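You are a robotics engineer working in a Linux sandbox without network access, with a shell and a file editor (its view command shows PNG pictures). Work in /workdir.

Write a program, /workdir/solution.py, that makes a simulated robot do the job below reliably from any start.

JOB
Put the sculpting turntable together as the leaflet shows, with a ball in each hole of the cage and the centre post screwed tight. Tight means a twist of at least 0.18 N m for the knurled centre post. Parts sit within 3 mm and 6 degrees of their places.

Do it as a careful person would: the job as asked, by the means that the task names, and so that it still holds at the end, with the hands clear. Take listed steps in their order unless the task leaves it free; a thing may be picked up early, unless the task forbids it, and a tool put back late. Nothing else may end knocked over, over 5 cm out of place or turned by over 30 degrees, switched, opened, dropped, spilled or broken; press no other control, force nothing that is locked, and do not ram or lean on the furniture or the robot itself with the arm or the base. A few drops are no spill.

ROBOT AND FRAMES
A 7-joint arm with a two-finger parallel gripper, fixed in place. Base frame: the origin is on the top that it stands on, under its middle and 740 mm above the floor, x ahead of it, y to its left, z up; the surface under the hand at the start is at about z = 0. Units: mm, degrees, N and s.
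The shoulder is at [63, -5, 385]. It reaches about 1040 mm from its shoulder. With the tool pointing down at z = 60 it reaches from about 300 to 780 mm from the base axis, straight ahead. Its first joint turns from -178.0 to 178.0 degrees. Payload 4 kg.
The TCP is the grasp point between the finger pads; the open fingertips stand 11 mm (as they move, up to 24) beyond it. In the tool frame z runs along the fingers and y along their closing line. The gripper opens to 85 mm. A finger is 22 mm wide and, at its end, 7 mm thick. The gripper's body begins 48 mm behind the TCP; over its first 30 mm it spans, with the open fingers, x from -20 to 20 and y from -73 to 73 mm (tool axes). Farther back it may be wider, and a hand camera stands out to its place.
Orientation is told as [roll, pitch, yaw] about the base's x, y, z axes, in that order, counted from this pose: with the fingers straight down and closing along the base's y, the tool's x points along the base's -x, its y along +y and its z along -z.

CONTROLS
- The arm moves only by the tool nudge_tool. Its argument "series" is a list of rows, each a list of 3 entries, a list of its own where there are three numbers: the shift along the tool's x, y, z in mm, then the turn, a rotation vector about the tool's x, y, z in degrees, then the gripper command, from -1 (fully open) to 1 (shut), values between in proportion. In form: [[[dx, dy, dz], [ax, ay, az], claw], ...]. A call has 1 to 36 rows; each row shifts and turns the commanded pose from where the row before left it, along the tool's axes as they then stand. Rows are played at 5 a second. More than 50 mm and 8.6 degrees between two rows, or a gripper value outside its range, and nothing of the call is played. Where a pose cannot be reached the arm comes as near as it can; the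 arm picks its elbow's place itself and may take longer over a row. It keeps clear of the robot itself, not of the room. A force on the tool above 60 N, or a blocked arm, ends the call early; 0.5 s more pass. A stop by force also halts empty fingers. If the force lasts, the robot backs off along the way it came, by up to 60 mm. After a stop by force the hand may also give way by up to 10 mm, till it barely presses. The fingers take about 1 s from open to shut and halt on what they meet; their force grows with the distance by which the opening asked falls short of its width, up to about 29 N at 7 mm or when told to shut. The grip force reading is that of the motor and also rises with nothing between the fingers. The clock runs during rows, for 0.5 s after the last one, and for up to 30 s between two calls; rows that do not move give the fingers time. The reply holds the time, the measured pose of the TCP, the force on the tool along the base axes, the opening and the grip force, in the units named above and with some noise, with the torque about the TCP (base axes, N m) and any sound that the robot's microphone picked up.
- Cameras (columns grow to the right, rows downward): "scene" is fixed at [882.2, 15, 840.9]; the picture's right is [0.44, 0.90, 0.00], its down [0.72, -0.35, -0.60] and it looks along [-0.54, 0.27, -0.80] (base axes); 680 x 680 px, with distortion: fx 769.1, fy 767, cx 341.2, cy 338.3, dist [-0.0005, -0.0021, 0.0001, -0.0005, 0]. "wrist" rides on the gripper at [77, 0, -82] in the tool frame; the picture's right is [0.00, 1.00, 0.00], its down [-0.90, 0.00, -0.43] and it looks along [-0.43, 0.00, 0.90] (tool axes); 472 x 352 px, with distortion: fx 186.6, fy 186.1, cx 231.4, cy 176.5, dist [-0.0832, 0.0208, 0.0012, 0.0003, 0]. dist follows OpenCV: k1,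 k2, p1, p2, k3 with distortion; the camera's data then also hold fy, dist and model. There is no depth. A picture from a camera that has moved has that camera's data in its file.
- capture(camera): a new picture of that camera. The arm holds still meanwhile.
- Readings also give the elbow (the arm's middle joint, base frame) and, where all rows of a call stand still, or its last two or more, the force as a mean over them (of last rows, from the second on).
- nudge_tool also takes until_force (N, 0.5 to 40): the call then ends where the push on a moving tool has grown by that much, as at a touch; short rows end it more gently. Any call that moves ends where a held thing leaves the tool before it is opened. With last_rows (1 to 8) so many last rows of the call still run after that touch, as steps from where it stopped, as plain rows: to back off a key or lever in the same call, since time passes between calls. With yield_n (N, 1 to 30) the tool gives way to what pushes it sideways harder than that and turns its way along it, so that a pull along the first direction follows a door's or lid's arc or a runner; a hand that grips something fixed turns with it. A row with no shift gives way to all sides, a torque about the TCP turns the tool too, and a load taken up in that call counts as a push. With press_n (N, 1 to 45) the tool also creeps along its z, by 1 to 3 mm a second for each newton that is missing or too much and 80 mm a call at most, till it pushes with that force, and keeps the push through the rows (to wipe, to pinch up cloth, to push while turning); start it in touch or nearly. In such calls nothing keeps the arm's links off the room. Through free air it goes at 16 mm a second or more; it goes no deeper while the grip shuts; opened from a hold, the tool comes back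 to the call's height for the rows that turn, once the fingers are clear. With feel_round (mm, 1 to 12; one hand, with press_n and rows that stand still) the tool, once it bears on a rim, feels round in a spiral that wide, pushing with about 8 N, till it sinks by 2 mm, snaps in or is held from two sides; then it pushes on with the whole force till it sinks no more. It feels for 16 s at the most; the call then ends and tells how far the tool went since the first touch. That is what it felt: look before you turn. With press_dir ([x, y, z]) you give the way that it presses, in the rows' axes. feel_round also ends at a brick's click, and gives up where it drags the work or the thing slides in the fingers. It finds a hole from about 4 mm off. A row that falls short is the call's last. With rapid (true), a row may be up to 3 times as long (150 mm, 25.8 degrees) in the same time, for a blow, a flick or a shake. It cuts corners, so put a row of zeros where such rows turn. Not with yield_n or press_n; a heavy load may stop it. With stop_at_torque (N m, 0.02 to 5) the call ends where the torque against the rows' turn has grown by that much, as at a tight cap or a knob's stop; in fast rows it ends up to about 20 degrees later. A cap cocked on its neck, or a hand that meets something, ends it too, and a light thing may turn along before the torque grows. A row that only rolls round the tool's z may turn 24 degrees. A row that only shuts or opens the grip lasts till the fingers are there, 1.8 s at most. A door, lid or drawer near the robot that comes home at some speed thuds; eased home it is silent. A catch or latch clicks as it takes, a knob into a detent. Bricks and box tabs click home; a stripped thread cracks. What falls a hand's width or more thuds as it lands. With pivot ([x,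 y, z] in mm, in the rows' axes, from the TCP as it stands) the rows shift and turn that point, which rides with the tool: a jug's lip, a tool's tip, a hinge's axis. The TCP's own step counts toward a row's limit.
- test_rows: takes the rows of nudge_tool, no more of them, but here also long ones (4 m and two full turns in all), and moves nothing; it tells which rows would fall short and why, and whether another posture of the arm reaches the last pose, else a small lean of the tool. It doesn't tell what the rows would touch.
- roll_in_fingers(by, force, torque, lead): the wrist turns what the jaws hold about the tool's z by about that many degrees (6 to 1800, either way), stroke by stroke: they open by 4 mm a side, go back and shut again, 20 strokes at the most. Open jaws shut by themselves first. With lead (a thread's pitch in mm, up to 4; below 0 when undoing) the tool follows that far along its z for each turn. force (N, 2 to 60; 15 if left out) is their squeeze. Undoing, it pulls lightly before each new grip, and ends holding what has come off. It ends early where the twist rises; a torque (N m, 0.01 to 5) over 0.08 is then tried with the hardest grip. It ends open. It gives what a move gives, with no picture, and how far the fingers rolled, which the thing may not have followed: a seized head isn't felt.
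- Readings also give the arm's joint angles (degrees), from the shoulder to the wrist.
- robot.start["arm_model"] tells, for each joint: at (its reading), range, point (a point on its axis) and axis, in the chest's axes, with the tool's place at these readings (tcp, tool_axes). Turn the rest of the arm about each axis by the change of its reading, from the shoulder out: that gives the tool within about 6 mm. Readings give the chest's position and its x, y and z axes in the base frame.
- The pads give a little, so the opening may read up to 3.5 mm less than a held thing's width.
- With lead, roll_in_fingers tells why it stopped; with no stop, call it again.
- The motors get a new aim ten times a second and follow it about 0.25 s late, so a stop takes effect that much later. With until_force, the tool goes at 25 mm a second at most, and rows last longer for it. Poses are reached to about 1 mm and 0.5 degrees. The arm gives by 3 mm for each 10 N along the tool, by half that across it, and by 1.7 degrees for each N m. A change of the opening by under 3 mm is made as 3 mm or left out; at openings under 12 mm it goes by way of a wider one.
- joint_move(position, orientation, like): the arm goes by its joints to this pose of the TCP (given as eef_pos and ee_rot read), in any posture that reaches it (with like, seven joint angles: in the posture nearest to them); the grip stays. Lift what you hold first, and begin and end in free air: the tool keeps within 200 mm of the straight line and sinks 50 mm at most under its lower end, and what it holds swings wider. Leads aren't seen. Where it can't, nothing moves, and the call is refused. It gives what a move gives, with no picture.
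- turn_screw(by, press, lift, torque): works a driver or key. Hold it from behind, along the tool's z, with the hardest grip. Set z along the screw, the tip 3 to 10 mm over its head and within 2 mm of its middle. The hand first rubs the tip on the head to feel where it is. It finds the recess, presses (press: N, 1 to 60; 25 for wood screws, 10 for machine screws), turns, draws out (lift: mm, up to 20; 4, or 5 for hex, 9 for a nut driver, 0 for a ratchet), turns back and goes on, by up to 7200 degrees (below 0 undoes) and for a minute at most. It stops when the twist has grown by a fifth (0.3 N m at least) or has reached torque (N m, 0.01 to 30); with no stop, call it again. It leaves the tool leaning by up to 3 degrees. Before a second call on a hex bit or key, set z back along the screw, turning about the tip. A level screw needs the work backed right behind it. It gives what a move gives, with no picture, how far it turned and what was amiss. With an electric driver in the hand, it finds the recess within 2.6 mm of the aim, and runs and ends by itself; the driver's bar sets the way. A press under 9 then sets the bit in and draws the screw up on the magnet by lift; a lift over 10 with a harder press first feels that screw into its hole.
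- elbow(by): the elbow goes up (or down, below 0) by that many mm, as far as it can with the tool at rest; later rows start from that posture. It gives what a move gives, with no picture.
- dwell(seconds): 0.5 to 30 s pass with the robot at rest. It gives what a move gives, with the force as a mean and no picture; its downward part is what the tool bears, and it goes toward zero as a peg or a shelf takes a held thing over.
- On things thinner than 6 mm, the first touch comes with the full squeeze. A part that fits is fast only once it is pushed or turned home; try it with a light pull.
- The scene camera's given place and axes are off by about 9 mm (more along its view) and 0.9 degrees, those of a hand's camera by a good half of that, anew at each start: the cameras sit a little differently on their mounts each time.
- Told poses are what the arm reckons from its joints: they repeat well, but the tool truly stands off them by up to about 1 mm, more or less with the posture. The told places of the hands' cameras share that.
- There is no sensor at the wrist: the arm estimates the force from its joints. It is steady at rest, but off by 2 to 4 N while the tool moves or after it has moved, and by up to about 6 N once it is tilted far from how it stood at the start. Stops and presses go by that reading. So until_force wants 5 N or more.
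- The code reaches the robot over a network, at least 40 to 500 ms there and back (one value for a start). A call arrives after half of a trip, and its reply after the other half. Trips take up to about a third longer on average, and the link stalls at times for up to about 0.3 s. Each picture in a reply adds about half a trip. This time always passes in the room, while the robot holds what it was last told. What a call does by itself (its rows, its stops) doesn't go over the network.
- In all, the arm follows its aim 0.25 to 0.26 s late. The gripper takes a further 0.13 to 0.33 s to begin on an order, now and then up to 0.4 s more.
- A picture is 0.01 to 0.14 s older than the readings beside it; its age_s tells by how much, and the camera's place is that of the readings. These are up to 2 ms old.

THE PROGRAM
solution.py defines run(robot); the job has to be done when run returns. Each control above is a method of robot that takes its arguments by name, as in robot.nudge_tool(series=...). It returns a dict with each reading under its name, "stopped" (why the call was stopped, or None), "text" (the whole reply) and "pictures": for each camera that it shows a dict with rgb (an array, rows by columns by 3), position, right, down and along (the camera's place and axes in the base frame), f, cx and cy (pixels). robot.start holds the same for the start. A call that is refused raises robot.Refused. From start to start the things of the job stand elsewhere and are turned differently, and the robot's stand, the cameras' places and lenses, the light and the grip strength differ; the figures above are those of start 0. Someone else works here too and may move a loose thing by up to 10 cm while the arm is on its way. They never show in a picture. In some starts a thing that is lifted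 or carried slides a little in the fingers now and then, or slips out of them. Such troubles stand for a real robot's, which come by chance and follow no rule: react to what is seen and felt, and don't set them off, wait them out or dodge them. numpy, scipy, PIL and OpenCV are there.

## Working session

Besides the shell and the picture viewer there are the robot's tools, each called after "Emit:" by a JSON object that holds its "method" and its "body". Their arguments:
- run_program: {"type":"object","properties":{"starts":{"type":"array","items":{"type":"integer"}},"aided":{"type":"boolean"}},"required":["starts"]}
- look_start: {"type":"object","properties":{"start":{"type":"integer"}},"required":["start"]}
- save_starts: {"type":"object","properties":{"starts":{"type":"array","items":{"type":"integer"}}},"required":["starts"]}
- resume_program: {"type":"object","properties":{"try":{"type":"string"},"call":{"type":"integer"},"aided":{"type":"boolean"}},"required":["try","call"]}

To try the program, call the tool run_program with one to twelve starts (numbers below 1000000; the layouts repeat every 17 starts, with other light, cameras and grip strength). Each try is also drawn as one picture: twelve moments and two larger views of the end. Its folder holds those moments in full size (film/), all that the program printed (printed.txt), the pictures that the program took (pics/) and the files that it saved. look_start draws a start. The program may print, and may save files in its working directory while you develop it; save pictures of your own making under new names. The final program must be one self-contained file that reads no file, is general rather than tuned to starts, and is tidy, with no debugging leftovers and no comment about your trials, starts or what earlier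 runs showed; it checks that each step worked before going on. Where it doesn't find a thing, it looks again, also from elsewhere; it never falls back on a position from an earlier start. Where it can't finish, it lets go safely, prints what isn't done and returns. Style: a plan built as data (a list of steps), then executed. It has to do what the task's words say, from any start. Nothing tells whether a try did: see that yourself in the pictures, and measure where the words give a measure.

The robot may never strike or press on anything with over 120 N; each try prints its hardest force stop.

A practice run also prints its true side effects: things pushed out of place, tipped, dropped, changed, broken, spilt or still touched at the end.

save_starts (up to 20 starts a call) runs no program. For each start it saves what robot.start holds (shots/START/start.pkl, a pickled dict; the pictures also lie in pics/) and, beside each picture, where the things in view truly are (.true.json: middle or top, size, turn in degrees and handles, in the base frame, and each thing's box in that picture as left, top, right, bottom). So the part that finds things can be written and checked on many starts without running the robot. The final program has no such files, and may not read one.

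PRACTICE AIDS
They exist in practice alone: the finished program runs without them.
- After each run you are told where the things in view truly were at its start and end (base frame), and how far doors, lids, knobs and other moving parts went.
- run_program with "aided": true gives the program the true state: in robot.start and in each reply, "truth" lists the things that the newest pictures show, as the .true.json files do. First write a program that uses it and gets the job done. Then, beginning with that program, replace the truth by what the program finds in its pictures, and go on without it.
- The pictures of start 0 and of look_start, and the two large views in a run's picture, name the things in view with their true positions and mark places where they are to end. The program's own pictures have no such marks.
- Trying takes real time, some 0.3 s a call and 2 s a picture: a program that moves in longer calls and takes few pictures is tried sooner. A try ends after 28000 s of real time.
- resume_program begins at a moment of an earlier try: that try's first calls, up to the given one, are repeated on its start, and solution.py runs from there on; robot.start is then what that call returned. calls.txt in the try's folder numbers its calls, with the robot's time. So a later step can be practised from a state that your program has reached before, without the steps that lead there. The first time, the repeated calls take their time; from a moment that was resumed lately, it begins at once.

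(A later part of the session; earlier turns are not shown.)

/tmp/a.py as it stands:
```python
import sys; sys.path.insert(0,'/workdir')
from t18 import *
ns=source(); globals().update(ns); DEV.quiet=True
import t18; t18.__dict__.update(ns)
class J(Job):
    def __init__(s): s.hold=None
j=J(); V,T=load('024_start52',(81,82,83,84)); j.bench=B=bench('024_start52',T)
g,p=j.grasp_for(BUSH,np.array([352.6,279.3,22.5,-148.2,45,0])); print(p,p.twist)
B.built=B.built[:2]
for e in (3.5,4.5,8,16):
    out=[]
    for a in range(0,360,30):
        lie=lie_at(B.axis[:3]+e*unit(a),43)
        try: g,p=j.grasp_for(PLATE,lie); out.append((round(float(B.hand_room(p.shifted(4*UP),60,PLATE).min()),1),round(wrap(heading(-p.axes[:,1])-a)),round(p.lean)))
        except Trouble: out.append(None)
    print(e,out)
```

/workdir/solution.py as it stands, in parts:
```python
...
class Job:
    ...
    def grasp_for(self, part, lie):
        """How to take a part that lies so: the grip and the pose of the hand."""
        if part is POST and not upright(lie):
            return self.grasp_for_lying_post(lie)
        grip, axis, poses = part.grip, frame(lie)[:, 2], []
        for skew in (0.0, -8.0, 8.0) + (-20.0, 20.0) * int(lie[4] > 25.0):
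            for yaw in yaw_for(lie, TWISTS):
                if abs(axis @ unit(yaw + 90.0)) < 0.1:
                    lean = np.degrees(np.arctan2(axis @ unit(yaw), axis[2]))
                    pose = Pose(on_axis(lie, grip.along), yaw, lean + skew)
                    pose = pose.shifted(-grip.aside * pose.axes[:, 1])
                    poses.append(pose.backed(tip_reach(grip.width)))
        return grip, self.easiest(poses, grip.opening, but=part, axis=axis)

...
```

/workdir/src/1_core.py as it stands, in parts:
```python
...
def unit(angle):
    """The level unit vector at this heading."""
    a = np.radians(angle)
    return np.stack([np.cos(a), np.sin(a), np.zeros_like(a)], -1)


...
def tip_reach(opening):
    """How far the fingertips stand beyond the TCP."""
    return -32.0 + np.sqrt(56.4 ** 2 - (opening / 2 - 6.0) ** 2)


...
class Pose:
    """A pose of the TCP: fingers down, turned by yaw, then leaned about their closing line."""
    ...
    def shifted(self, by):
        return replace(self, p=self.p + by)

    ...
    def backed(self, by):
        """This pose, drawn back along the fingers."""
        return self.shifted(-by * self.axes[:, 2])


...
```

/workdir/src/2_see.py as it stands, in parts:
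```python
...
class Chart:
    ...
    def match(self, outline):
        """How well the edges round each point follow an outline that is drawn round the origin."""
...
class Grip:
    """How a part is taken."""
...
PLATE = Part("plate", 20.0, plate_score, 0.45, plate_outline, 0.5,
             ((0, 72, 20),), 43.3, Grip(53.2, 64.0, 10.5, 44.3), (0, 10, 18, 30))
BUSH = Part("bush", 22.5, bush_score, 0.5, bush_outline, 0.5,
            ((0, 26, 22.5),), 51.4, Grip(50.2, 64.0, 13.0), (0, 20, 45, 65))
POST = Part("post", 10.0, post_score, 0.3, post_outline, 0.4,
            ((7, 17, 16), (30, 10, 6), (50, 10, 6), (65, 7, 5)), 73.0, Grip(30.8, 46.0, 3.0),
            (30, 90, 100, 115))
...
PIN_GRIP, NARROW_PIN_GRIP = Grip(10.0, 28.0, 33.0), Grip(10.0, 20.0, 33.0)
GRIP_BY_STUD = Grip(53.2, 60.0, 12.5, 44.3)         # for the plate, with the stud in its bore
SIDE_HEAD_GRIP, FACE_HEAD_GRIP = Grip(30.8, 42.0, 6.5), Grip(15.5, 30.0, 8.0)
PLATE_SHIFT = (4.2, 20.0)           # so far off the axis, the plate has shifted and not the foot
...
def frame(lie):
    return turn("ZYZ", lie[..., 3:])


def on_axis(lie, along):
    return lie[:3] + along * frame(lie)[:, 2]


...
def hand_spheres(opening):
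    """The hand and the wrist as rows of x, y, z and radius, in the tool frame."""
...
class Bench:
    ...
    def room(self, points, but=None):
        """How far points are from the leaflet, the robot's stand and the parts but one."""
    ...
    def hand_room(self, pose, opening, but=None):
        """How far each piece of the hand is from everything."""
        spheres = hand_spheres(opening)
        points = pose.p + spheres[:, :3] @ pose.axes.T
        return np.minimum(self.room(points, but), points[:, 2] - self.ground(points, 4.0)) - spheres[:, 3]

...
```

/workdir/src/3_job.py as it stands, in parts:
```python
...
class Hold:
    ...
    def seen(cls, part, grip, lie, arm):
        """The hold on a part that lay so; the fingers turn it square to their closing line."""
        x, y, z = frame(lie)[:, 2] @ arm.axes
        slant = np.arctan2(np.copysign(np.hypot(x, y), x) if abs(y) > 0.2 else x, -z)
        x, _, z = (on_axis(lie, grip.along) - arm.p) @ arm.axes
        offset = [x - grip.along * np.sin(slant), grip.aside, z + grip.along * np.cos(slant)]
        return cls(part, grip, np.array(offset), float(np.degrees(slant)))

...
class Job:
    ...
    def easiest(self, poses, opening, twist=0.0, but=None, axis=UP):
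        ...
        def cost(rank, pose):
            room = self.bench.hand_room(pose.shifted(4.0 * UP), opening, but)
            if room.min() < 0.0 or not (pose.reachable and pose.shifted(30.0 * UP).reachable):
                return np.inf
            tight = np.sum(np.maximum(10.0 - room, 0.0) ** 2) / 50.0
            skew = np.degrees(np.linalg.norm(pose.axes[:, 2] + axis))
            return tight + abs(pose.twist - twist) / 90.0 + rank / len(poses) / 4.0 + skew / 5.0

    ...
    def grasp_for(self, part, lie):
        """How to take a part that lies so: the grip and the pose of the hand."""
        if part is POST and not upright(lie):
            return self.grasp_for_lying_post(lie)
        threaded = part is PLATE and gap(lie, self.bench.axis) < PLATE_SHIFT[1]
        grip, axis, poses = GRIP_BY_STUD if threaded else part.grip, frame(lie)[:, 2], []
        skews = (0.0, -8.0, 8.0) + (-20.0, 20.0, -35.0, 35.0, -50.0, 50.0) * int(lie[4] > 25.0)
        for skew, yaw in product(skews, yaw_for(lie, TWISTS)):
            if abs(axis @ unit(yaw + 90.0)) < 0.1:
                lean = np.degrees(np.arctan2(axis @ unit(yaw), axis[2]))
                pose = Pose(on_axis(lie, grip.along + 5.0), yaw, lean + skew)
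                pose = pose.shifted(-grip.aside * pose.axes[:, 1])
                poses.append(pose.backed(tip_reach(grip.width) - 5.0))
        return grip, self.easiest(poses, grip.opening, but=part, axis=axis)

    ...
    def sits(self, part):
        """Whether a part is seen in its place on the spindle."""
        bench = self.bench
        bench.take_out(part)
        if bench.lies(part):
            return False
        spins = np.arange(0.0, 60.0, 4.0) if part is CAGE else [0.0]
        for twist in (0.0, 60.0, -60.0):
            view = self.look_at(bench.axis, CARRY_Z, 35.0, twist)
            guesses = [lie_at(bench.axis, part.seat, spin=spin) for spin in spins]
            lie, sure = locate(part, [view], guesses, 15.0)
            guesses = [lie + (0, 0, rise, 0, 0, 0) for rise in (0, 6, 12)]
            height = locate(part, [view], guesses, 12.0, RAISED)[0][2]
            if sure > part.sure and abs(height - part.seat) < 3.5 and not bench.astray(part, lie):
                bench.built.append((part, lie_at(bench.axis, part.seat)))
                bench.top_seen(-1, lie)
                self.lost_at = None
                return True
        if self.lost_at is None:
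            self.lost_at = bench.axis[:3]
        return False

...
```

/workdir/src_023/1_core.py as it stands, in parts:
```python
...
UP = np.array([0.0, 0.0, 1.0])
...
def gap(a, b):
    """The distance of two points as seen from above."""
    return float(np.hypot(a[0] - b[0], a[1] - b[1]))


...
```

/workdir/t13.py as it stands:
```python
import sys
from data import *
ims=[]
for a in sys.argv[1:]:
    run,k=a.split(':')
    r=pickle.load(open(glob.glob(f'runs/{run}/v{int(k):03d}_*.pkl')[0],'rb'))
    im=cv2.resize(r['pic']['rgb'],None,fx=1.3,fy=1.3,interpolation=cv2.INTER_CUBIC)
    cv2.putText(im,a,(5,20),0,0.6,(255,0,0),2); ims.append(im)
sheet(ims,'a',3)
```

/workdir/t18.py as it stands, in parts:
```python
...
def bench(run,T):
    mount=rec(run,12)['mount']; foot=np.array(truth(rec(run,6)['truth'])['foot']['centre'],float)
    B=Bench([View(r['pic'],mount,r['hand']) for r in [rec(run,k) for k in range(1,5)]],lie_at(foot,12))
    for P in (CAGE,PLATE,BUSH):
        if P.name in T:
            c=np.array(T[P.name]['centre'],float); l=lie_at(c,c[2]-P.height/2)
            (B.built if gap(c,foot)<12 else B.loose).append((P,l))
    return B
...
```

```bash
cd /workdir && sed -i 's/if sure > part.sure and abs(height - part.seat) < 3.5/if sure > 0.6 and abs(height - part.seat) < 3.5/' src/3_job.py && cat > /tmp/b.py <<'EOF'
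exec(open('/tmp/a.py').read().split('g,p=')[0])
lie=np.array([352.6,279.3,22.5,-148.2,45,0]); grip=BUSH.grip
print(B.built,B.loose)
for yaw,lean in ((-148,45),(-148,25),(-148,0),(32,-45),(32,-10)):
    pose=Pose(on_axis(lie,18),yaw,lean).backed(tip_reach(50.2)-5); r=B.hand_room(pose.shifted(4*UP),64,BUSH)
    print(yaw,lean,pose.reachable,round(pose.twist),r.min().round(1),hand_spheres(64)[r.argmin()],pose.p.round())
EOF
python3 /tmp/b.py
```

```text
[(Part(name='foot', face=22.5, score=<function foot_score at 0x7fa146aa34c0>, least=0.5, outline=<function foot_outline at 0x7fa146aa3060>, sure=0.5, bulk=((0, 68, 22.5), (0, 14, 39), (0, 5, 72)), seat=12.0, grip=None, tilts=None), array([430., 268.,  12.,   0.,   0.,   0.])), (Part(name='cage', face=6.2, score=<function cage_score at 0x7fa146aa3560>, least=0.35, outline=<function cage_outline at 0x7fa146aa3100>, sure=0.42, bulk=((0, 63, 6.2), (0, 21, 16)), seat=34.3, grip=Grip(width=43.0, opening=54.0, along=9.0, aside=0.0), tilts=(0, 10, 16, 25)), array([431., 268.,  34.,   0.,   0.,   0.])), (Part(name='plate', face=20.0, score=<function plate_score at 0x7fa146aa36a0>, least=0.45, outline=<function plate_outline at 0x7fa146aa3240>, sure=0.5, bulk=((0, 72, 20),), seat=43.3, grip=Grip(width=53.2, opening=64.0, along=10.5, aside=44.3), tilts=(0, 10, 18, 30)), array([435., 267.,  43.,   0.,   0.,   0.]))] [(Part(name='bush', face=22.5, score=<function bush_score at 0x7fa146aa3740>, least=0.5, outline=<function bush_outline at 0x7fa146aa32e0>, sure=0.5, bulk=((0, 26, 22.5),), seat=51.4, grip=Grip(width=50.2, opening=64.0, along=13.0, aside=0.0), tilts=(0, 20, 45, 65)), array([346.  , 275.  ,  20.75,   0.  ,   0.  ,   0.  ]))]
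-148 45 False -12 -1.1 [ 7.         35.5        14.04957542  4.        ] [332. 267.  47.]
-148 25 True -12 -3.0 [ 7.         35.5        14.04957542  4.        ] [336. 269.  50.]
-148 0 True -12 -5.8 [ 5.         38.         -8.95042458  7.        ] [342. 273.  51.]
32 -45 False 168 -1.1 [ -7.         -35.5         14.04957542   4.        ] [332. 267.  47.]
32 -10 False 168 -4.0 [ -7.         -35.5         14.04957542   4.        ] [339. 271.  51.]
```

```bash
cd /workdir && python3 - <<'EOF'
p='/workdir/src/3_job.py'; s=open(p).read()
def rep(a,b,cnt=1):
    global s
    assert s.count(a)>=1,a
    s=s.replace(a,b,cnt)
rep('if room.min() < 0.0 or not','if room.min() < -2.5 or not')
rep('''            tight = np.sum(np.maximum(10.0 - room, 0.0) ** 2) / 50.0
''','''            tight = np.sum(np.maximum(10.0 - room, 0.0) ** 2) / 50.0 + 20.0 * max(-room.min(), 0.0)
''')
rep('''        threaded = part is PLATE and gap(lie, self.bench.axis) < PLATE_SHIFT[1]
        grip, axis, poses = GRIP_BY_STUD if threaded else part.grip, frame(lie)[:, 2], []
        skews = (0.0, -8.0, 8.0) + (-20.0, 20.0, -35.0, 35.0, -50.0, 50.0) * int(lie[4] > 25.0)
''','''        grip, axis, poses = part.grip, frame(lie)[:, 2], []
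        if gap(lie, self.bench.axis) < {PLATE: PLATE_SHIFT[1], BUSH: 105.0}.get(part, 0.0):
            grip = replace(grip, opening=grip.width + 7.5, along=min(grip.along + 2.0, 14.0))
        wedged = part is BUSH and lie[4] > 15.0
        skews = (0.0, -8.0, 8.0) + ((-20.0, 20.0, -35.0, 35.0, -50.0, 50.0) if wedged else ())
''')
rep('''unit(yaw + 90.0)) < 0.1:''','''unit(yaw + 90.0)) < (0.45 if wedged else 0.1):''')
rep('''if abs(y) > 0.2 else x, -z)''','''if part is POST and abs(z) < 0.7 else x, -z)''')
open(p,'w').write(s)
p='/workdir/src/2_see.py'; s=open(p).read()
rep('''GRIP_BY_STUD = Grip(53.2, 60.0, 12.5, 44.3)         # for the plate, with the stud in its bore
''','')
open(p,'w').write(s)
EOF
sed -i 's/,60,PLATE/,60.7,PLATE/' /tmp/a.py; python3 /tmp/a.py; python3 build.py
```

```text
Pose(p=array([332.10629563, 270.01340259,  49.00900107]), yaw=np.float64(-166.33221985386965), lean=np.float64(35.5414633392096)) -31.111026373761547
3.5 [(0.3, 6, 0), (0.3, 6, 0), (0.3, 6, 0), (0.3, 6, 0), (0.3, 6, 0), (0.4, -4, 0), (0.4, -4, 0), (0.4, -4, 0), (0.4, -4, 0), (0.4, -4, 0), (-0.6, -35, -8), (0.0, 16, 0)]
4.5 [(1.2, 6, 0), (1.2, 6, 0), (1.2, 6, 0), (1.2, 6, 0), (1.2, 6, 0), (1.3, -4, 0), (1.3, -4, 0), (1.3, -4, 0), (1.3, -4, 0), (1.3, -5, 0), (-0.1, -35, 0), (0.9, 15, 0)]
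8 [(4.5, 5, 0), (4.5, 6, 0), (4.4, 6, 0), (4.4, 7, 0), (4.4, 7, 0), (4.1, -13, 0), (4.0, -13, 0), (4.0, -14, 0), (4.0, -14, 0), (4.0, -15, 0), (2.5, -35, 0), (3.9, 15, 0)]
16 [(7.1, 45, 0), (7.1, 46, 0), (7.1, 47, 0), (7.1, 38, 0), (7.1, 18, 0), (7.1, -12, 0), (7.1, -43, 0), (7.1, -44, 0), (7.1, -45, 0), (7.1, -46, 0), (7.1, 44, 0), (7.1, 44, 0)]
1676 lines
```

Emit:
{"method": "run_program", "body": {"starts": [57,58,59,60,61,62,52,54,56,51], "aided": true}}

```text
start 57: the program ran to its end; ended at 1056 s after 514 calls; force stops 0; side effects: none; picture: runs/025_start57/film.png
truly, at the start (base frame, mm): white ball cage middle [248.0, 173.0, 20.0], turned 171.0 degrees; steel ball middle [565.0, 168.0, 31.0], turned 0.0 degrees; steel ball middle [610.0, 168.0, 31.0], turned 0.0 degrees; steel ball middle [655.0, 168.0, 31.0], turned 0.0 degrees; steel ball middle [565.0, 218.0, 31.0], turned 0.0 degrees; steel ball middle [610.0, 218.0, 31.0], turned 0.0 degrees; steel ball middle [655.0, 218.0, 31.0], turned 0.0 degrees; aluminium turntable plate middle [635.0, 333.0, 22.0], turned 0.0 degrees; knurled centre post middle [86.0, 340.0, 11.0], turned 176.0 degrees; blue turntable foot middle [430.0, 268.0, 48.0], turned 0.0 degrees; turntable parts board middle [430.0, 268.0, 12.0], turned 0.0 degrees
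truly, at the end (base frame, mm): aluminium turntable plate middle [429.0, 268.0, 53.0], turned 3.0 degrees; bronze bush middle [429.0, 269.0, 62.0], turned -133.0 degrees; knurled centre post middle [429.0, 268.0, 108.0], turned 5.0 degrees; blue turntable foot middle [429.0, 268.0, 48.0], turned 0.0 degrees; turntable parts board middle [430.0, 268.0, 12.0], turned 0.0 degrees; turntable leaflet middle [430.0, 535.0, 133.0], turned 0.0 degrees
centre post stood on its head: the part slipped out of the fingers
centre post stood on its head: the part slipped out of the fingers
centre post onto the stud: the part slipped out of the fingers
centre post onto the stud: the part slipped out of the fingers
The post bore a twist of 0.35 N m.
The turntable is put together.

start 58: the program ran to its end; ended at 1121 s after 563 calls; force stops 0; side effects: none; picture: runs/025_start58/film.png
truly, at the start (base frame, mm): white ball cage middle [129.0, -242.0, 20.0], turned -98.0 degrees; steel ball middle [168.0, -565.0, 31.0], turned -90.0 degrees; steel ball middle [168.0, -610.0, 31.0], turned -90.0 degrees; steel ball middle [168.0, -655.0, 31.0], turned -90.0 degrees; steel ball middle [218.0, -565.0, 31.0], turned -90.0 degrees; steel ball middle [218.0, -610.0, 31.0], turned -90.0 degrees; steel ball middle [218.0, -655.0, 31.0], turned -90.0 degrees; aluminium turntable plate middle [333.0, -635.0, 22.0], turned -90.0 degrees; bronze bush middle [375.0, -266.0, 23.0], turned -139.0 degrees; knurled centre post middle [377.0, -124.0, 17.0], turned 82.0 degrees; blue turntable foot middle [268.0, -430.0, 48.0], turned -90.0 degrees; turntable parts board middle [268.0, -430.0, 12.0], turned -90.0 degrees
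truly, at the end (base frame, mm): aluminium turntable plate middle [269.0, -426.0, 53.0], turned -121.0 degrees; bronze bush middle [270.0, -426.0, 62.0], turned 160.0 degrees; knurled centre post middle [269.0, -426.0, 108.0], turned 90.0 degrees; blue turntable foot middle [269.0, -426.0, 48.0], turned -126.0 degrees; turntable parts board middle [268.0, -430.0, 12.0], turned -90.0 degrees; turntable leaflet middle [535.0, -430.0, 133.0], turned -90.0 degrees
centre post stood on its head: the part slipped out of the fingers
centre post onto the stud: the part slipped out of the fingers
centre post onto the stud: the part slipped out of the fingers
The post bore a twist of 0.31 N m.
The turntable is put together.

start 59: the program ran to its end; ended at 1347 s after 729 calls; force stops 0; side effects: none; picture: runs/025_start59/film.png
truly, at the start (base frame, mm): white ball cage middle [195.0, 223.0, 20.0], turned 0.0 degrees; steel ball middle [515.0, 168.0, 31.0], turned 0.0 degrees; steel ball middle [560.0, 168.0, 31.0], turned 0.0 degrees; steel ball middle [605.0, 168.0, 31.0], turned 0.0 degrees; steel ball middle [515.0, 218.0, 31.0], turned 0.0 degrees; steel ball middle [560.0, 218.0, 31.0], turned 0.0 degrees; steel ball middle [605.0, 218.0, 31.0], turned 0.0 degrees; aluminium turntable plate middle [585.0, 333.0, 22.0], turned 0.0 degrees; bronze bush middle [368.0, 384.0, 23.0], turned -154.0 degrees; knurled centre post middle [97.0, 345.0, 23.0], turned 45.0 degrees; turntable leaflet middle [381.0, 535.0, 133.0], turned 0.0 degrees; blue turntable foot middle [380.0, 268.0, 48.0], turned 0.0 degrees; turntable parts board middle [380.0, 268.0, 12.0], turned 0.0 degrees
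truly, at the end (base frame, mm): aluminium turntable plate middle [380.0, 268.0, 53.0], turned 7.0 degrees; bronze bush middle [380.0, 268.0, 62.0], turned 175.0 degrees; knurled centre post middle [455.0, 260.0, 23.0], turned -2.0 degrees; blue turntable foot middle [380.0, 268.0, 48.0], turned 0.0 degrees; turntable parts board middle [380.0, 268.0, 12.0], turned 0.0 degrees; turntable leaflet middle [381.0, 535.0, 133.0], turned 0.0 degrees
centre post stood on its head: the part slipped out of the fingers
centre post onto the stud: the part slipped out of the fingers
centre post onto the stud: the post is not to be found
centre post onto the stud: the hand did not get to [806. 243. 140.]: None
centre post onto the stud: the hand did not get to [806. 240. 140.]: None
centre post onto the stud: the hand did not get to [807. 241. 140.]: None
centre post onto the stud: the hand did not get to [794. 270. 140.]: None
centre post onto the stud: the hand did not get to [808. 240. 140.]: None
centre post onto the stud: the post is not to be found
centre post onto the stud: the hand did not get to [797. 281. 140.]: None
centre post onto the stud: the hand did not get to [794. 264. 140.]: None
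Not done: centre post onto the stud; centre post screwed tight

start 60: the program ran to its end; ended at 1071 s after 500 calls; force stops 0; side effects: none; picture: runs/025_start60/film.png
truly, at the start (base frame, mm): white ball cage middle [245.0, 223.0, 20.0], turned 0.0 degrees; steel ball middle [565.0, 168.0, 31.0], turned 0.0 degrees; steel ball middle [610.0, 168.0, 31.0], turned 0.0 degrees; steel ball middle [655.0, 168.0, 31.0], turned 0.0 degrees; steel ball middle [565.0, 218.0, 31.0], turned 0.0 degrees; steel ball middle [610.0, 218.0, 31.0], turned 0.0 degrees; steel ball middle [655.0, 218.0, 31.0], turned 0.0 degrees; aluminium turntable plate middle [635.0, 333.0, 22.0], turned 0.0 degrees; bronze bush middle [301.0, 350.0, 23.0], turned 67.0 degrees; knurled centre post middle [176.0, 369.0, 23.0], turned 95.0 degrees
truly, at the end (base frame, mm): aluminium turntable plate middle [429.0, 268.0, 53.0], turned 1.0 degrees; bronze bush middle [429.0, 268.0, 62.0], turned -147.0 degrees; knurled centre post middle [429.0, 268.0, 108.0], turned 5.0 degrees; blue turntable foot middle [429.0, 268.0, 48.0], turned -3.0 degrees; turntable parts board middle [430.0, 268.0, 12.0], turned 0.0 degrees; turntable leaflet middle [430.0, 535.0, 133.0], turned 0.0 degrees
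centre post stood on its head: the part slipped out of the fingers
centre post stood on its head: the part slipped out of the fingers
centre post onto the stud: the part slipped out of the fingers
centre post onto the stud: the part slipped out of the fingers
centre post onto the stud: the part slipped out of the fingers
The post bore a twist of 0.31 N m.
The turntable is put together.

start 61: the program ran to its end; ended at 877 s after 450 calls; force stops 0; side effects: none; picture: runs/025_start61/film.png
truly, at the start (base frame, mm): white ball cage middle [245.0, 223.0, 20.0], turned 0.0 degrees; steel ball middle [565.0, 168.0, 31.0], turned 0.0 degrees; steel ball middle [610.0, 168.0, 31.0], turned 0.0 degrees; steel ball middle [655.0, 168.0, 31.0], turned 0.0 degrees; steel ball middle [565.0, 218.0, 31.0], turned 0.0 degrees; steel ball middle [610.0, 218.0, 31.0], turned 0.0 degrees; steel ball middle [655.0, 218.0, 31.0], turned 0.0 degrees; aluminium turntable plate middle [635.0, 333.0, 22.0], turned 0.0 degrees; bronze bush middle [496.0, 387.0, 23.0], turned -146.0 degrees; blue turntable foot middle [430.0, 268.0, 48.0], turned 0.0 degrees; turntable parts board middle [430.0, 268.0, 12.0], turned 0.0 degrees; turntable leaflet middle [430.0, 535.0, 133.0], turned 0.0 degrees
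truly, at the end (base frame, mm): aluminium turntable plate middle [424.0, 262.0, 53.0], turned 3.0 degrees; bronze bush middle [424.0, 262.0, 62.0], turned -155.0 degrees; knurled centre post middle [424.0, 262.0, 108.0], turned 133.0 degrees; blue turntable foot middle [424.0, 262.0, 48.0], turned -2.0 degrees; turntable parts board middle [430.0, 268.0, 12.0], turned 0.0 degrees; turntable leaflet middle [430.0, 535.0, 133.0], turned 0.0 degrees
centre post stood on its head: the part slipped out of the fingers
centre post onto the stud: the part slipped out of the fingers
centre post onto the stud: the part slipped out of the fingers
The post bore a twist of 0.28 N m.
The turntable is put together.

start 62: the program ran to its end; ended at 988 s after 415 calls; force stops 0; side effects: none; picture: runs/025_start62/film.png
truly, at the start (base frame, mm): white ball cage middle [245.0, 273.0, 20.0], turned 0.0 degrees; steel ball middle [565.0, 218.0, 31.0], turned 0.0 degrees; steel ball middle [610.0, 218.0, 31.0], turned 0.0 degrees; steel ball middle [655.0, 218.0, 31.0], turned 0.0 degrees; steel ball middle [565.0, 268.0, 31.0], turned 0.0 degrees; steel ball middle [610.0, 268.0, 31.0], turned 0.0 degrees; steel ball middle [655.0, 268.0, 31.0], turned 0.0 degrees; aluminium turntable plate middle [635.0, 383.0, 22.0], turned 0.0 degrees; bronze bush middle [234.0, 423.0, 23.0], turned 67.0 degrees; knurled centre post middle [100.0, 400.0, 11.0], turned 178.0 degrees; turntable leaflet middle [430.0, 585.0, 133.0], turned 0.0 degrees; blue turntable foot middle [430.0, 318.0, 48.0], turned 0.0 degrees; turntable parts board middle [430.0, 318.0, 12.0], turned 0.0 degrees
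truly, at the end (base frame, mm): aluminium turntable plate middle [431.0, 319.0, 53.0], turned 10.0 degrees; bronze bush middle [431.0, 319.0, 62.0], turned 40.0 degrees; knurled centre post middle [430.0, 318.0, 108.0], turned -121.0 degrees; blue turntable foot middle [430.0, 318.0, 48.0], turned 0.0 degrees; turntable parts board middle [430.0, 318.0, 12.0], turned 0.0 degrees; turntable leaflet middle [430.0, 585.0, 133.0], turned 0.0 degrees
centre post stood on its head: the part slipped out of the fingers
centre post onto the stud: the part slipped out of the fingers
centre post onto the stud: the part slipped out of the fingers
centre post onto the stud: the part slipped out of the fingers
The post bore a twist of 0.31 N m.
The turntable is put together.

start 52: the program ran to its end; ended at 1137 s after 473 calls; force stops 0; side effects: none; picture: runs/025_start52/film.png
truly, at the start (base frame, mm): white ball cage middle [245.0, 223.0, 20.0], turned 0.0 degrees; steel ball middle [565.0, 168.0, 31.0], turned 0.0 degrees; steel ball middle [610.0, 168.0, 31.0], turned 0.0 degrees; steel ball middle [655.0, 168.0, 31.0], turned 0.0 degrees; steel ball middle [565.0, 218.0, 31.0], turned 0.0 degrees; steel ball middle [610.0, 218.0, 31.0], turned 0.0 degrees; steel ball middle [655.0, 218.0, 31.0], turned 0.0 degrees; aluminium turntable plate middle [635.0, 333.0, 22.0], turned 0.0 degrees; bronze bush middle [290.0, 353.0, 23.0], turned 0.0 degrees; knurled centre post middle [172.0, 314.0, 23.0], turned -146.0 degrees; turntable leaflet middle [430.0, 535.0, 133.0], turned 0.0 degrees; blue turntable foot middle [430.0, 268.0, 48.0], turned 0.0 degrees; turntable parts board middle [430.0, 268.0, 12.0], turned 0.0 degrees
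truly, at the end (base frame, mm): aluminium turntable plate middle [429.0, 267.0, 53.0], turned 138.0 degrees; bronze bush middle [430.0, 267.0, 62.0], turned 35.0 degrees; knurled centre post middle [430.0, 267.0, 108.0], turned 5.0 degrees; blue turntable foot middle [430.0, 267.0, 48.0], turned 0.0 degrees; turntable parts board middle [430.0, 268.0, 12.0], turned 0.0 degrees; turntable leaflet middle [430.0, 535.0, 133.0], turned 0.0 degrees
cage over the spindle: the part slipped out of the fingers
cage over the spindle: the cage lay askew and has been laid flat
plate onto the balls: the part slipped out of the fingers
plate onto the balls: the plate lay askew and has been laid flat
bush into the plate: the part slipped out of the fingers
bush into the plate: the plate has shifted on the balls
bush into the plate: the plate has shifted on the balls
plate onto the balls: the plate lay askew and has been laid flat
The post bore a twist of 0.39 N m.
The turntable is put together.

start 54: the program ran to its end; ended at 948 s after 412 calls; force stops 0; side effects: none; picture: runs/025_start54/film.png
truly, at the start (base frame, mm): white ball cage middle [245.0, 173.0, 20.0], turned 0.0 degrees; steel ball middle [565.0, 118.0, 31.0], turned 0.0 degrees; steel ball middle [610.0, 118.0, 31.0], turned 0.0 degrees; steel ball middle [655.0, 118.0, 31.0], turned 0.0 degrees; steel ball middle [565.0, 168.0, 31.0], turned 0.0 degrees; steel ball middle [610.0, 168.0, 31.0], turned 0.0 degrees; steel ball middle [655.0, 168.0, 31.0], turned 0.0 degrees; aluminium turntable plate middle [616.0, 284.0, 22.0], turned 163.0 degrees; bronze bush middle [396.0, 341.0, 23.0], turned 104.0 degrees; knurled centre post middle [129.0, 311.0, 17.0], turned 156.0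 degrees
truly, at the end (base frame, mm): white ball cage middle [429.0, 217.0, 42.0], turned -11.0 degrees; aluminium turntable plate middle [430.0, 218.0, 53.0], turned 174.0 degrees; bronze bush middle [429.0, 218.0, 62.0], turned 62.0 degrees; knurled centre post middle [430.0, 218.0, 108.0], turned -13.0 degrees; blue turntable foot middle [430.0, 218.0, 48.0], turned 0.0 degrees; turntable parts board middle [430.0, 218.0, 12.0], turned 0.0 degrees; turntable leaflet middle [430.0, 485.0, 133.0], turned 0.0 degrees
cage over the spindle: the part slipped out of the fingers
cage over the spindle: the cage lay askew and has been laid flat
plate onto the balls: the part slipped out of the fingers
plate onto the balls: the plate lay askew and has been laid flat
bush into the plate: the part slipped out of the fingers
bush into the plate: the bush lay askew and has been laid flat
The post bore a twist of 0.36 N m.
The turntable is put together.

start 56: the program ran to its end; ended at 686 s after 299 calls; force stops 0; side effects: none; picture: runs/025_start56/film.png
truly, at the start (base frame, mm): white ball cage middle [195.0, 273.0, 20.0], turned 0.0 degrees; steel ball middle [515.0, 218.0, 31.0], turned 0.0 degrees; steel ball middle [560.0, 218.0, 31.0], turned 0.0 degrees; steel ball middle [605.0, 218.0, 31.0], turned 0.0 degrees; steel ball middle [515.0, 268.0, 31.0], turned 0.0 degrees; steel ball middle [560.0, 268.0, 31.0], turned 0.0 degrees; steel ball middle [605.0, 268.0, 31.0], turned 0.0 degrees; aluminium turntable plate middle [585.0, 383.0, 22.0], turned 0.0 degrees; bronze bush middle [185.0, 423.0, 23.0], turned 9.0 degrees; knurled centre post middle [61.0, 450.0, 17.0], turned 139.0 degrees; blue turntable foot middle [380.0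, 318.0, 48.0], turned 0.0 degrees; turntable parts board middle [380.0, 318.0, 12.0], turned 0.0 degrees
truly, at the end (base frame, mm): aluminium turntable plate middle [380.0, 318.0, 53.0], turned 10.0 degrees; bronze bush middle [379.0, 318.0, 62.0], turned -22.0 degrees; knurled centre post middle [380.0, 318.0, 108.0], turned 16.0 degrees; blue turntable foot middle [380.0, 318.0, 48.0], turned 0.0 degrees; turntable parts board middle [380.0, 318.0, 12.0], turned 0.0 degrees; turntable leaflet middle [380.0, 585.0, 133.0], turned 0.0 degrees
cage over the spindle: the part slipped out of the fingers
plate onto the balls: the part slipped out of the fingers
plate onto the balls: the plate lay askew and has been laid flat
bush into the plate: the part slipped out of the fingers
The post bore a twist of 0.30 N m.
The turntable is put together.

start 51: the program ran to its end; ended at 1514 s after 772 calls; force stops 0; side effects: none; picture: runs/025_start51/film.png
truly, at the start (base frame, mm): white ball cage middle [195.0, 273.0, 20.0], turned 0.0 degrees; steel ball middle [515.0, 218.0, 31.0], turned 0.0 degrees; steel ball middle [560.0, 218.0, 31.0], turned 0.0 degrees; steel ball middle [605.0, 218.0, 31.0], turned 0.0 degrees; steel ball middle [515.0, 268.0, 31.0], turned 0.0 degrees; steel ball middle [560.0, 268.0, 31.0], turned 0.0 degrees; steel ball middle [605.0, 268.0, 31.0], turned 0.0 degrees; aluminium turntable plate middle [569.0, 381.0, 22.0], turned -15.0 degrees; bronze bush middle [298.0, 437.0, 23.0], turned -4.0 degrees; knurled centre post middle [113.0, 447.0, 23.0], turned -20.0 degrees; turntable leaflet middle [380.0, 585.0, 133.0], turned 0.0 degrees; blue turntable foot middle [380.0, 318.0, 48.0], turned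 0.0 degrees; turntable parts board middle [380.0, 318.0, 12.0], turned 0.0 degrees
truly, at the end (base frame, mm): white ball cage middle [381.0, 318.0, 42.0], turned -20.0 degrees; aluminium turntable plate middle [384.0, 316.0, 53.0], turned 0.0 degrees; bronze bush middle [240.0, 379.0, 23.0], turned 132.0 degrees; knurled centre post middle [115.0, 451.0, 23.0], turned 42.0 degrees; blue turntable foot middle [380.0, 318.0, 48.0], turned 0.0 degrees; turntable parts board middle [380.0, 318.0, 12.0], turned 0.0 degrees; turntable leaflet middle [380.0, 585.0, 133.0], turned 0.0 degrees
cage over the spindle: the part slipped out of the fingers
cage over the spindle: the cage lay askew and has been laid flat
plate onto the balls: the part slipped out of the fingers
bush into the plate: the part slipped out of the fingers
bush into the plate: the bush lay askew and has been laid flat
bush into the plate: the bush is not to be found
bush into the plate: the bush lay askew and has been laid flat
bush into the plate: the bush is not to be found
bush into the plate: the bush lay askew and has been laid flat
bush into the plate: the bush is not to be found
bush into the plate: the bush lay askew and has been laid flat
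bush into the plate: the bush lay askew and has been laid flat
bush into the plate: the bush is not to be found
bush into the plate: the fingers met something on their way to the bush
bush into the plate: the bush is not to be found
bush into the plate: the bush lay askew and has been laid flat
bush into the plate: the fingers met something on their way to the bush
Not done: bush into the plate; centre post stood on its head; centre post onto the stud; centre post screwed tight
```

```bash
cd /workdir; awk '/FORCED DROP \[50.2/{f=1} f' runs/025_start51/moves.txt | grep -v '^  ' | grep -v sighting | awk '/^== .*stack/{n=0} /^lie/{n++; if(n>2)next} /^view/{v=$2; next} {print v": "$0}' | grep -v 'sits$' | sed -E 's/ +/ /g' | cut -c1-140 | grep -v ' 51.4 0. 0. \|0\. 0\. .*ERR \[ *[-0-9]\{2,3\}' | head -30
```

```text
: FORCED DROP [50.2, 'near', 82]
: !! the part slipped out of the fingers
: == bush into the plate recover
55: == bush into the plate stack
59: lie bush [ 287. 386.1 -1. -162.2 1.5 325.9] match 0.57 share 0.75 ERR [ 0.7 0. -12.7] true tilt 180 yaw 123.0
59: lie bush [ 286.9 386.6 -1.1 -129.3 2. 157.1] match 0.57 share 0.77 ERR [ 0.7 0.3 -12.8] true tilt 180 yaw 123.0
73: hold bush [-0.1 0. 34.6] -0.1
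73: !! the bush lay askew and has been laid flat
75: == bush into the plate stack
76: lie bush [ 244.3 381.6 8.1 -115.5 0.1 0.4] match 0.45 share 0.38 ERR [ 4.3 3.6 -3.6] true tilt 180 yaw -175.0
77: lie bush [241.7 379.6 12. 0. 0. 9.8] match 0.75 share 0.82 ERR [1.7 1.6 0.3] true tilt 180 yaw -175.0
91: !! the bush is not to be found
94: == bush into the plate stack
98: lie bush [240.6 380. 0.1 -98. 5.6 251.5] match 0.45 share 0.65 ERR [ 0.4 0.9 -11.7] true tilt 180 yaw -175.0
98: lie bush [233.5 386.6 -5.5 -57.8 25.6 186.5] match 0.45 share 0.55 ERR [ -3.9 4.5 -18.3] true tilt 180 yaw -175.0
98: hold bush [-0.1 0. 35.1] 0.3
98: !! the bush lay askew and has been laid flat
100: == bush into the plate stack
101: lie bush [241.9 377.3 8.1 64.5 0. 0.1] match 0.43 share 0.29 ERR [ 0.9 -1.7 -3.6] true tilt 180 yaw 177.0
102: lie bush [242.4 381. 12. 0. 0. -10. ] match 0.78 share 0.92 ERR [1.4 2. 0.3] true tilt 180 yaw 177.0
116: !! the bush is not to be found
119: == bush into the plate stack
123: lie bush [225.4 376.3 2.6 11.5 47.5 92.6] match 0.47 share 0.48 ERR [ -7.5 -1.1 -12.8] true tilt 180 yaw 177.0
123: lie bush [236.5 379.6 -2.6 1.2 9.9 162.5] match 0.45 share 0.58 ERR [ -2.5 0.6 -14.5] true tilt 180 yaw 177.0
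123: hold bush [-0.4 0. 37.5] 0.1
123: !! the bush lay askew and has been laid flat
124: == bush into the plate stack
125: lie bush [241.2 380. 8. 64.5 0. 0. ] match 0.42 share 0.16 ERR [ 1.2 -1. -3.7] true tilt 180 yaw -125.0
126: lie bush [241.7 382.5 12. 0. 0. 10. ] match 0.78 share 0.88 ERR [1.7 1.5 0.3] true tilt 180 yaw -125.0
140: !! the bush is not to be found
```

```bash
cd /workdir && awk '/FORCED DROP \[30.8/{f=1} f' runs/025_start59/moves.txt | grep -v '^  ' | sed -E 's/ +/ /g' | cut -c1-130 | head -48; k=$(awk '/FORCED DROP \[30.8/{f=1} f' runs/025_start59/moves.txt | grep '^view' | head -1 | cut -d' ' -f2); echo $k
```

```text
FORCED DROP [30.8, 'near', 60]
!! the part slipped out of the fingers
== centre post onto the stud recover
== centre post onto the stud post_on_stud
view 58 look
lie plate [378.5 267.2 43.3 0. 0. 5.1] match 0.67 share 0.78 ERR [-1.5 -0.8 0.3] true tilt 0 yaw 7.0
lie post [379.1 267.2 78.6 0. 0. 0. ] match -0.02 share 0.12 ERR [-75.9 7.2 90.6] true tilt 100 yaw -2.0
view 59 look
lie plate [378.7 267.2 43.3 0. 0. 1.7] match 0.69 share 0.79 ERR [-1.3 -0.8 0.3] true tilt 0 yaw 7.0
lie post [378.6 266.2 77.2 0. 0. 0. ] match -0.02 share 0.10 ERR [-76.4 6.2 89.2] true tilt 100 yaw -2.0
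view 60 look
lie plate [379.2 266.9 43.3 0. 0. -1.5] match 0.64 share 0.72 ERR [-0.8 -1.1 0.3] true tilt 0 yaw 7.0
lie post [379.9 266.7 78.7 0. 0. 0. ] match -0.01 share 0.12 ERR [-75.1 6.7 90.7] true tilt 100 yaw -2.0
view 61 look
lie plate [379. 266.3 43.3 0. 0. -4. ] match 0.76 share 0.82 ERR [-1. -1.7 0.3] true tilt 0 yaw 7.0
lie post [378.8 265.3 78.5 0. 0. 0. ] match -0.03 share 0.19 ERR [-76.2 5.3 90.5] true tilt 100 yaw -2.0
== centre post onto the stud start_post
view 62 look
view 63 look
sighting post [570. 227. 12.] 0.32
lie post [559.1 245.2 39. 181.9 93.4 0. ] match 0.44 share 0.67 ERR [ 69.2 -15.9 13.9] true tilt 100 yaw -2.0
view 64 look
view 65 look
view 66 look
view 67 look
view 68 look
sighting post [834. 293. 12.] 0.43
sighting post [828. 266. 12.] 0.34
sighting post [807. 174. 12.] 0.34
sighting post [812. 308. 12.] 0.31
lie post [827.8 316.2 19. 246.2 94.2 0. ] match 0.34 share 0.53 ERR [358.7 24.3 -6.6] true tilt 100 yaw -2.0
lie post [804.7 262.8 16.7 279. 81.9 0. ] match 0.30 share 0.49 ERR [355.1 -31.5 -1.4] true tilt 100 yaw -2.0
view 69 look
view 70 look
sighting post [859. 307. 12.] 0.42
sighting post [837. 262. 12.] 0.4
sighting post [868. 333. 12.] 0.32
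lie post [835.3 302. 17.1 254.1 87. 0. ] match 0.26 share 0.37 ERR [370.7 8.4 -4.1] true tilt 100 yaw -2.0
lie post [838.3 250.1 18.1 89.9 90. 0. ] match 0.25 share 0.29 ERR [383.4 25.1 -4.9] true tilt 100 yaw -2.0
view 71 look
view 72 look
view 73 look
sighting post [-179. 470. 12.] 0.34
sighting post [-249. 322. 12.] 0.33
lie post [-161.3 480.6 15. 179. 95. 0. ] match 0.43 share 0.52 ERR [-651.2 221.2 -11.1] true tilt 100 yaw -2.0
lie post [-247.3 328.2 17. 280.9 83.2 0. ] match 0.33 share 0.40 ERR [-695.8 34.1 -1.9] true tilt 100 yaw -2.0
view 74 look
view 75 look
58
```

```bash
cd /workdir && awk '/FORCED DROP \[30.8/{f=1} f' runs/025_start59/moves.txt | grep -v '^  ' | sed -E 's/ +/ /g' | cut -c1-130 | awk '/^view/{v=$2} /^lie post/{n[v]++; if(n[v]==12) print v}' | head -2; python3 t13.py 025_start59:62 025_start59:63 025_start59:68 025_start59:73 025_start59:58 025_start59:60
```

```text
(no output)
```

View /workdir/pics/a.png

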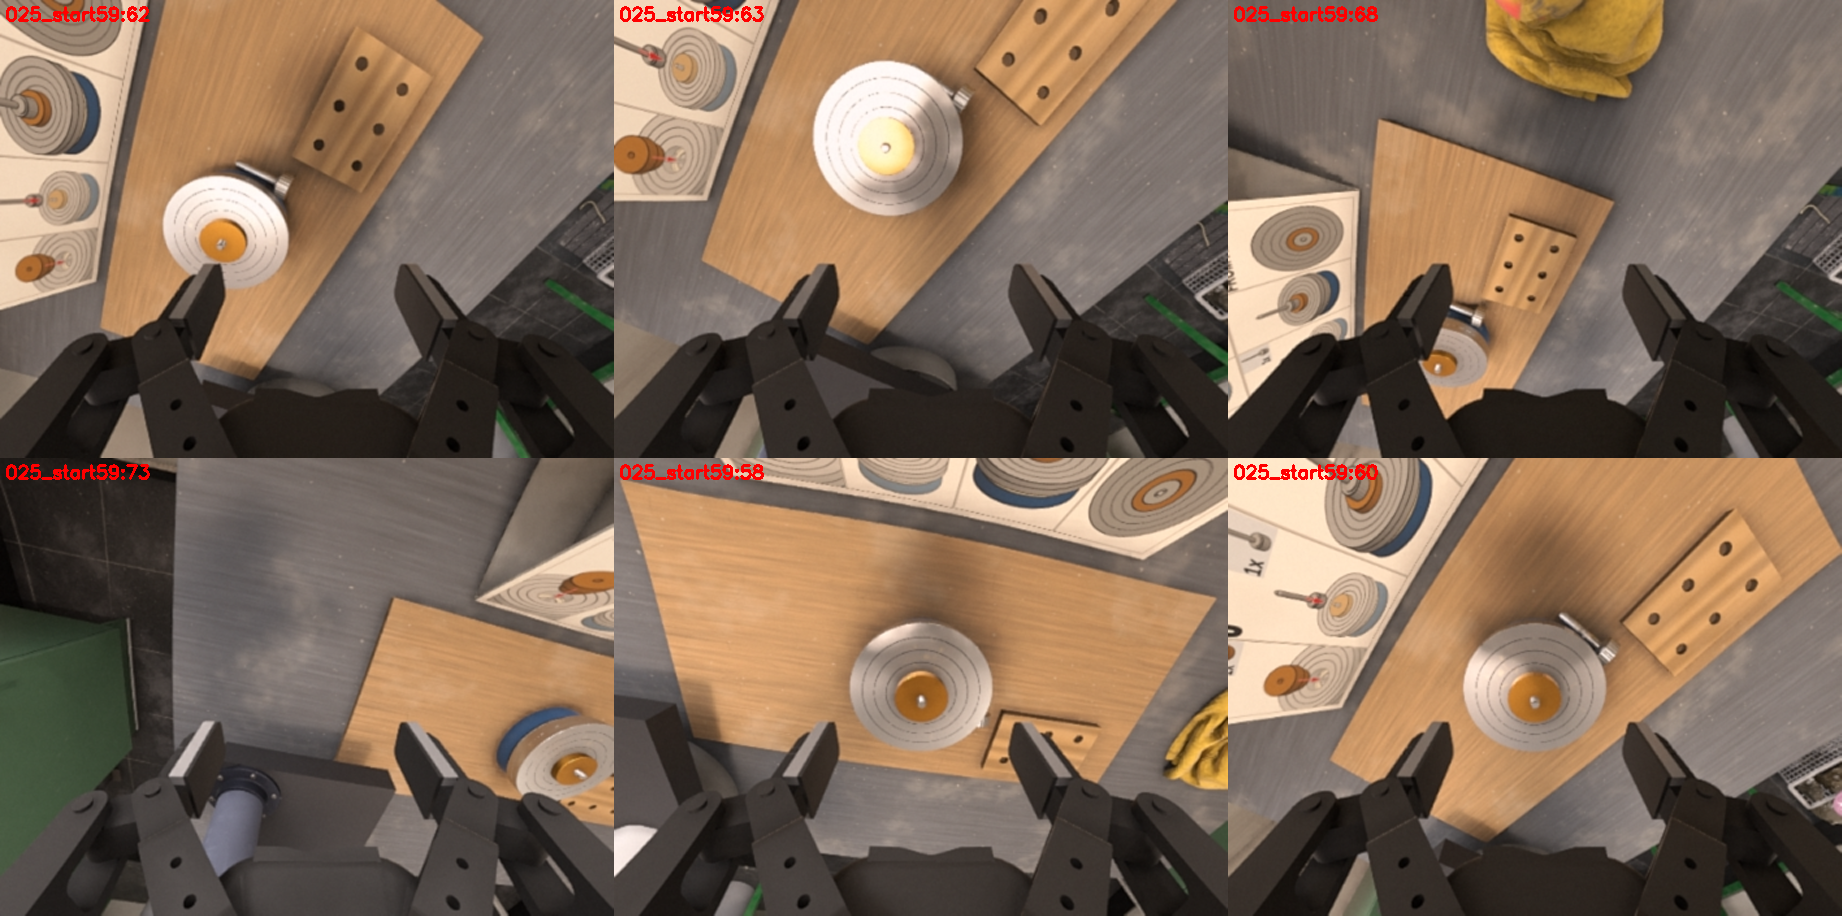

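```bash
cd /workdir && cat > t21.py <<'EOF'
import re,glob,sys,numpy as np
from collections import defaultdict
S=defaultdict(list)
for f in sorted(glob.glob('/workdir/runs/0[12][0-9]_start*/moves.txt')):
    run=f.split('/')[-2]
    if run[:3] < '017' or run[:3] in('020','021','022'): continue
    z=0; step=''; nv=0; sight=False; v=0
    for l in open(f):
        if l.startswith('=='): step=l.split()[-1]
        m=re.match(r'  [\d.]+ (\[.*?\])',l)
        if m: z=eval(m[1])[2]
        if l.startswith('view'): v=int(l.split()[1]); sight=False
        if l.startswith('sighting post'): sight=True
        m=re.match(r'lie post \[(.*?)\] match (\S+) share (\S+) ERR \[(.*)\]',l)
        if m and step in('stand_post','start_post','survey') and float(m[3])>0:
            e=np.linalg.norm(np.array(m[4].split(),float)); lie=np.array(m[1].split(),float)
            kind=('lookout' if sight else 'fallen') if z>200 else 'inspect' if sight else 'close'
            if 5<e<12: continue
            S[kind,'up' if lie[4]<45 else 'lying',bool(e<=5)].append((round(np.sqrt(max(float(m[2]),0)*float(m[3])),2),run[1:3]+'/'+run[9:]+':'+str(v)))
for k,v in sorted(S.items()): print(k,len(v),*[f'{a}({b})' for a,b in (sorted(v)[:7] if k[2] else sorted(v)[-7:])])
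EOF
python3 t21.py
```

```text
('close', 'lying', True) 83 0.4(25/61:51) 0.55(17/10:41) 0.55(17/4:41) 0.56(19/44:41) 0.57(17/6:43) 0.58(19/33:50) 0.58(24/47:72)
('close', 'up', True) 46 0.43(25/61:64) 0.5(25/62:44) 0.52(25/61:71) 0.61(19/40:54) 0.62(24/48:73) 0.62(25/58:72) 0.63(19/33:56)
('fallen', 'lying', False) 12 0.27(25/59:79) 0.27(25/59:79) 0.29(25/59:169) 0.29(25/59:79) 0.33(25/59:169) 0.33(25/59:79) 0.36(25/59:169)
('inspect', 'lying', False) 65 0.37(25/59:126) 0.37(25/59:145) 0.38(25/59:145) 0.4(19/30:44) 0.41(25/58:40) 0.43(19/40:53) 0.49(19/44:49)
('inspect', 'lying', True) 95 0.38(25/57:56) 0.38(25/57:62) 0.4(25/57:68) 0.41(17/2:43) 0.45(25/54:69) 0.45(25/61:50) 0.46(19/33:49)
('inspect', 'up', False) 2 0.17(17/10:83) 0.23(25/57:65)
('inspect', 'up', True) 56 0.5(25/61:63) 0.51(25/62:43) 0.54(17/15:48) 0.54(25/62:67) 0.55(19/39:43) 0.56(17/2:54) 0.56(19/33:62)
('lookout', 'lying', False) 82 0.58(25/60:45) 0.58(25/61:11) 0.6(17/6:58) 0.6(17/6:58) 0.6(23/51:11) 0.64(25/58:45) 0.65(17/8:11)
('lookout', 'lying', True) 45 0.47(25/56:11) 0.48(19/33:47) 0.49(19/39:11) 0.49(24/56:11) 0.5(25/57:11) 0.51(23/48:11) 0.51(23/56:11)
('lookout', 'up', False) 5 0.26(24/56:11) 0.35(17/5:11) 0.39(19/41:11) 0.41(19/39:11) 0.66(25/62:42)
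('lookout', 'up', True) 4 0.61(25/61:69) 0.67(25/57:83) 0.73(19/33:61) 0.75(19/41:54)
```

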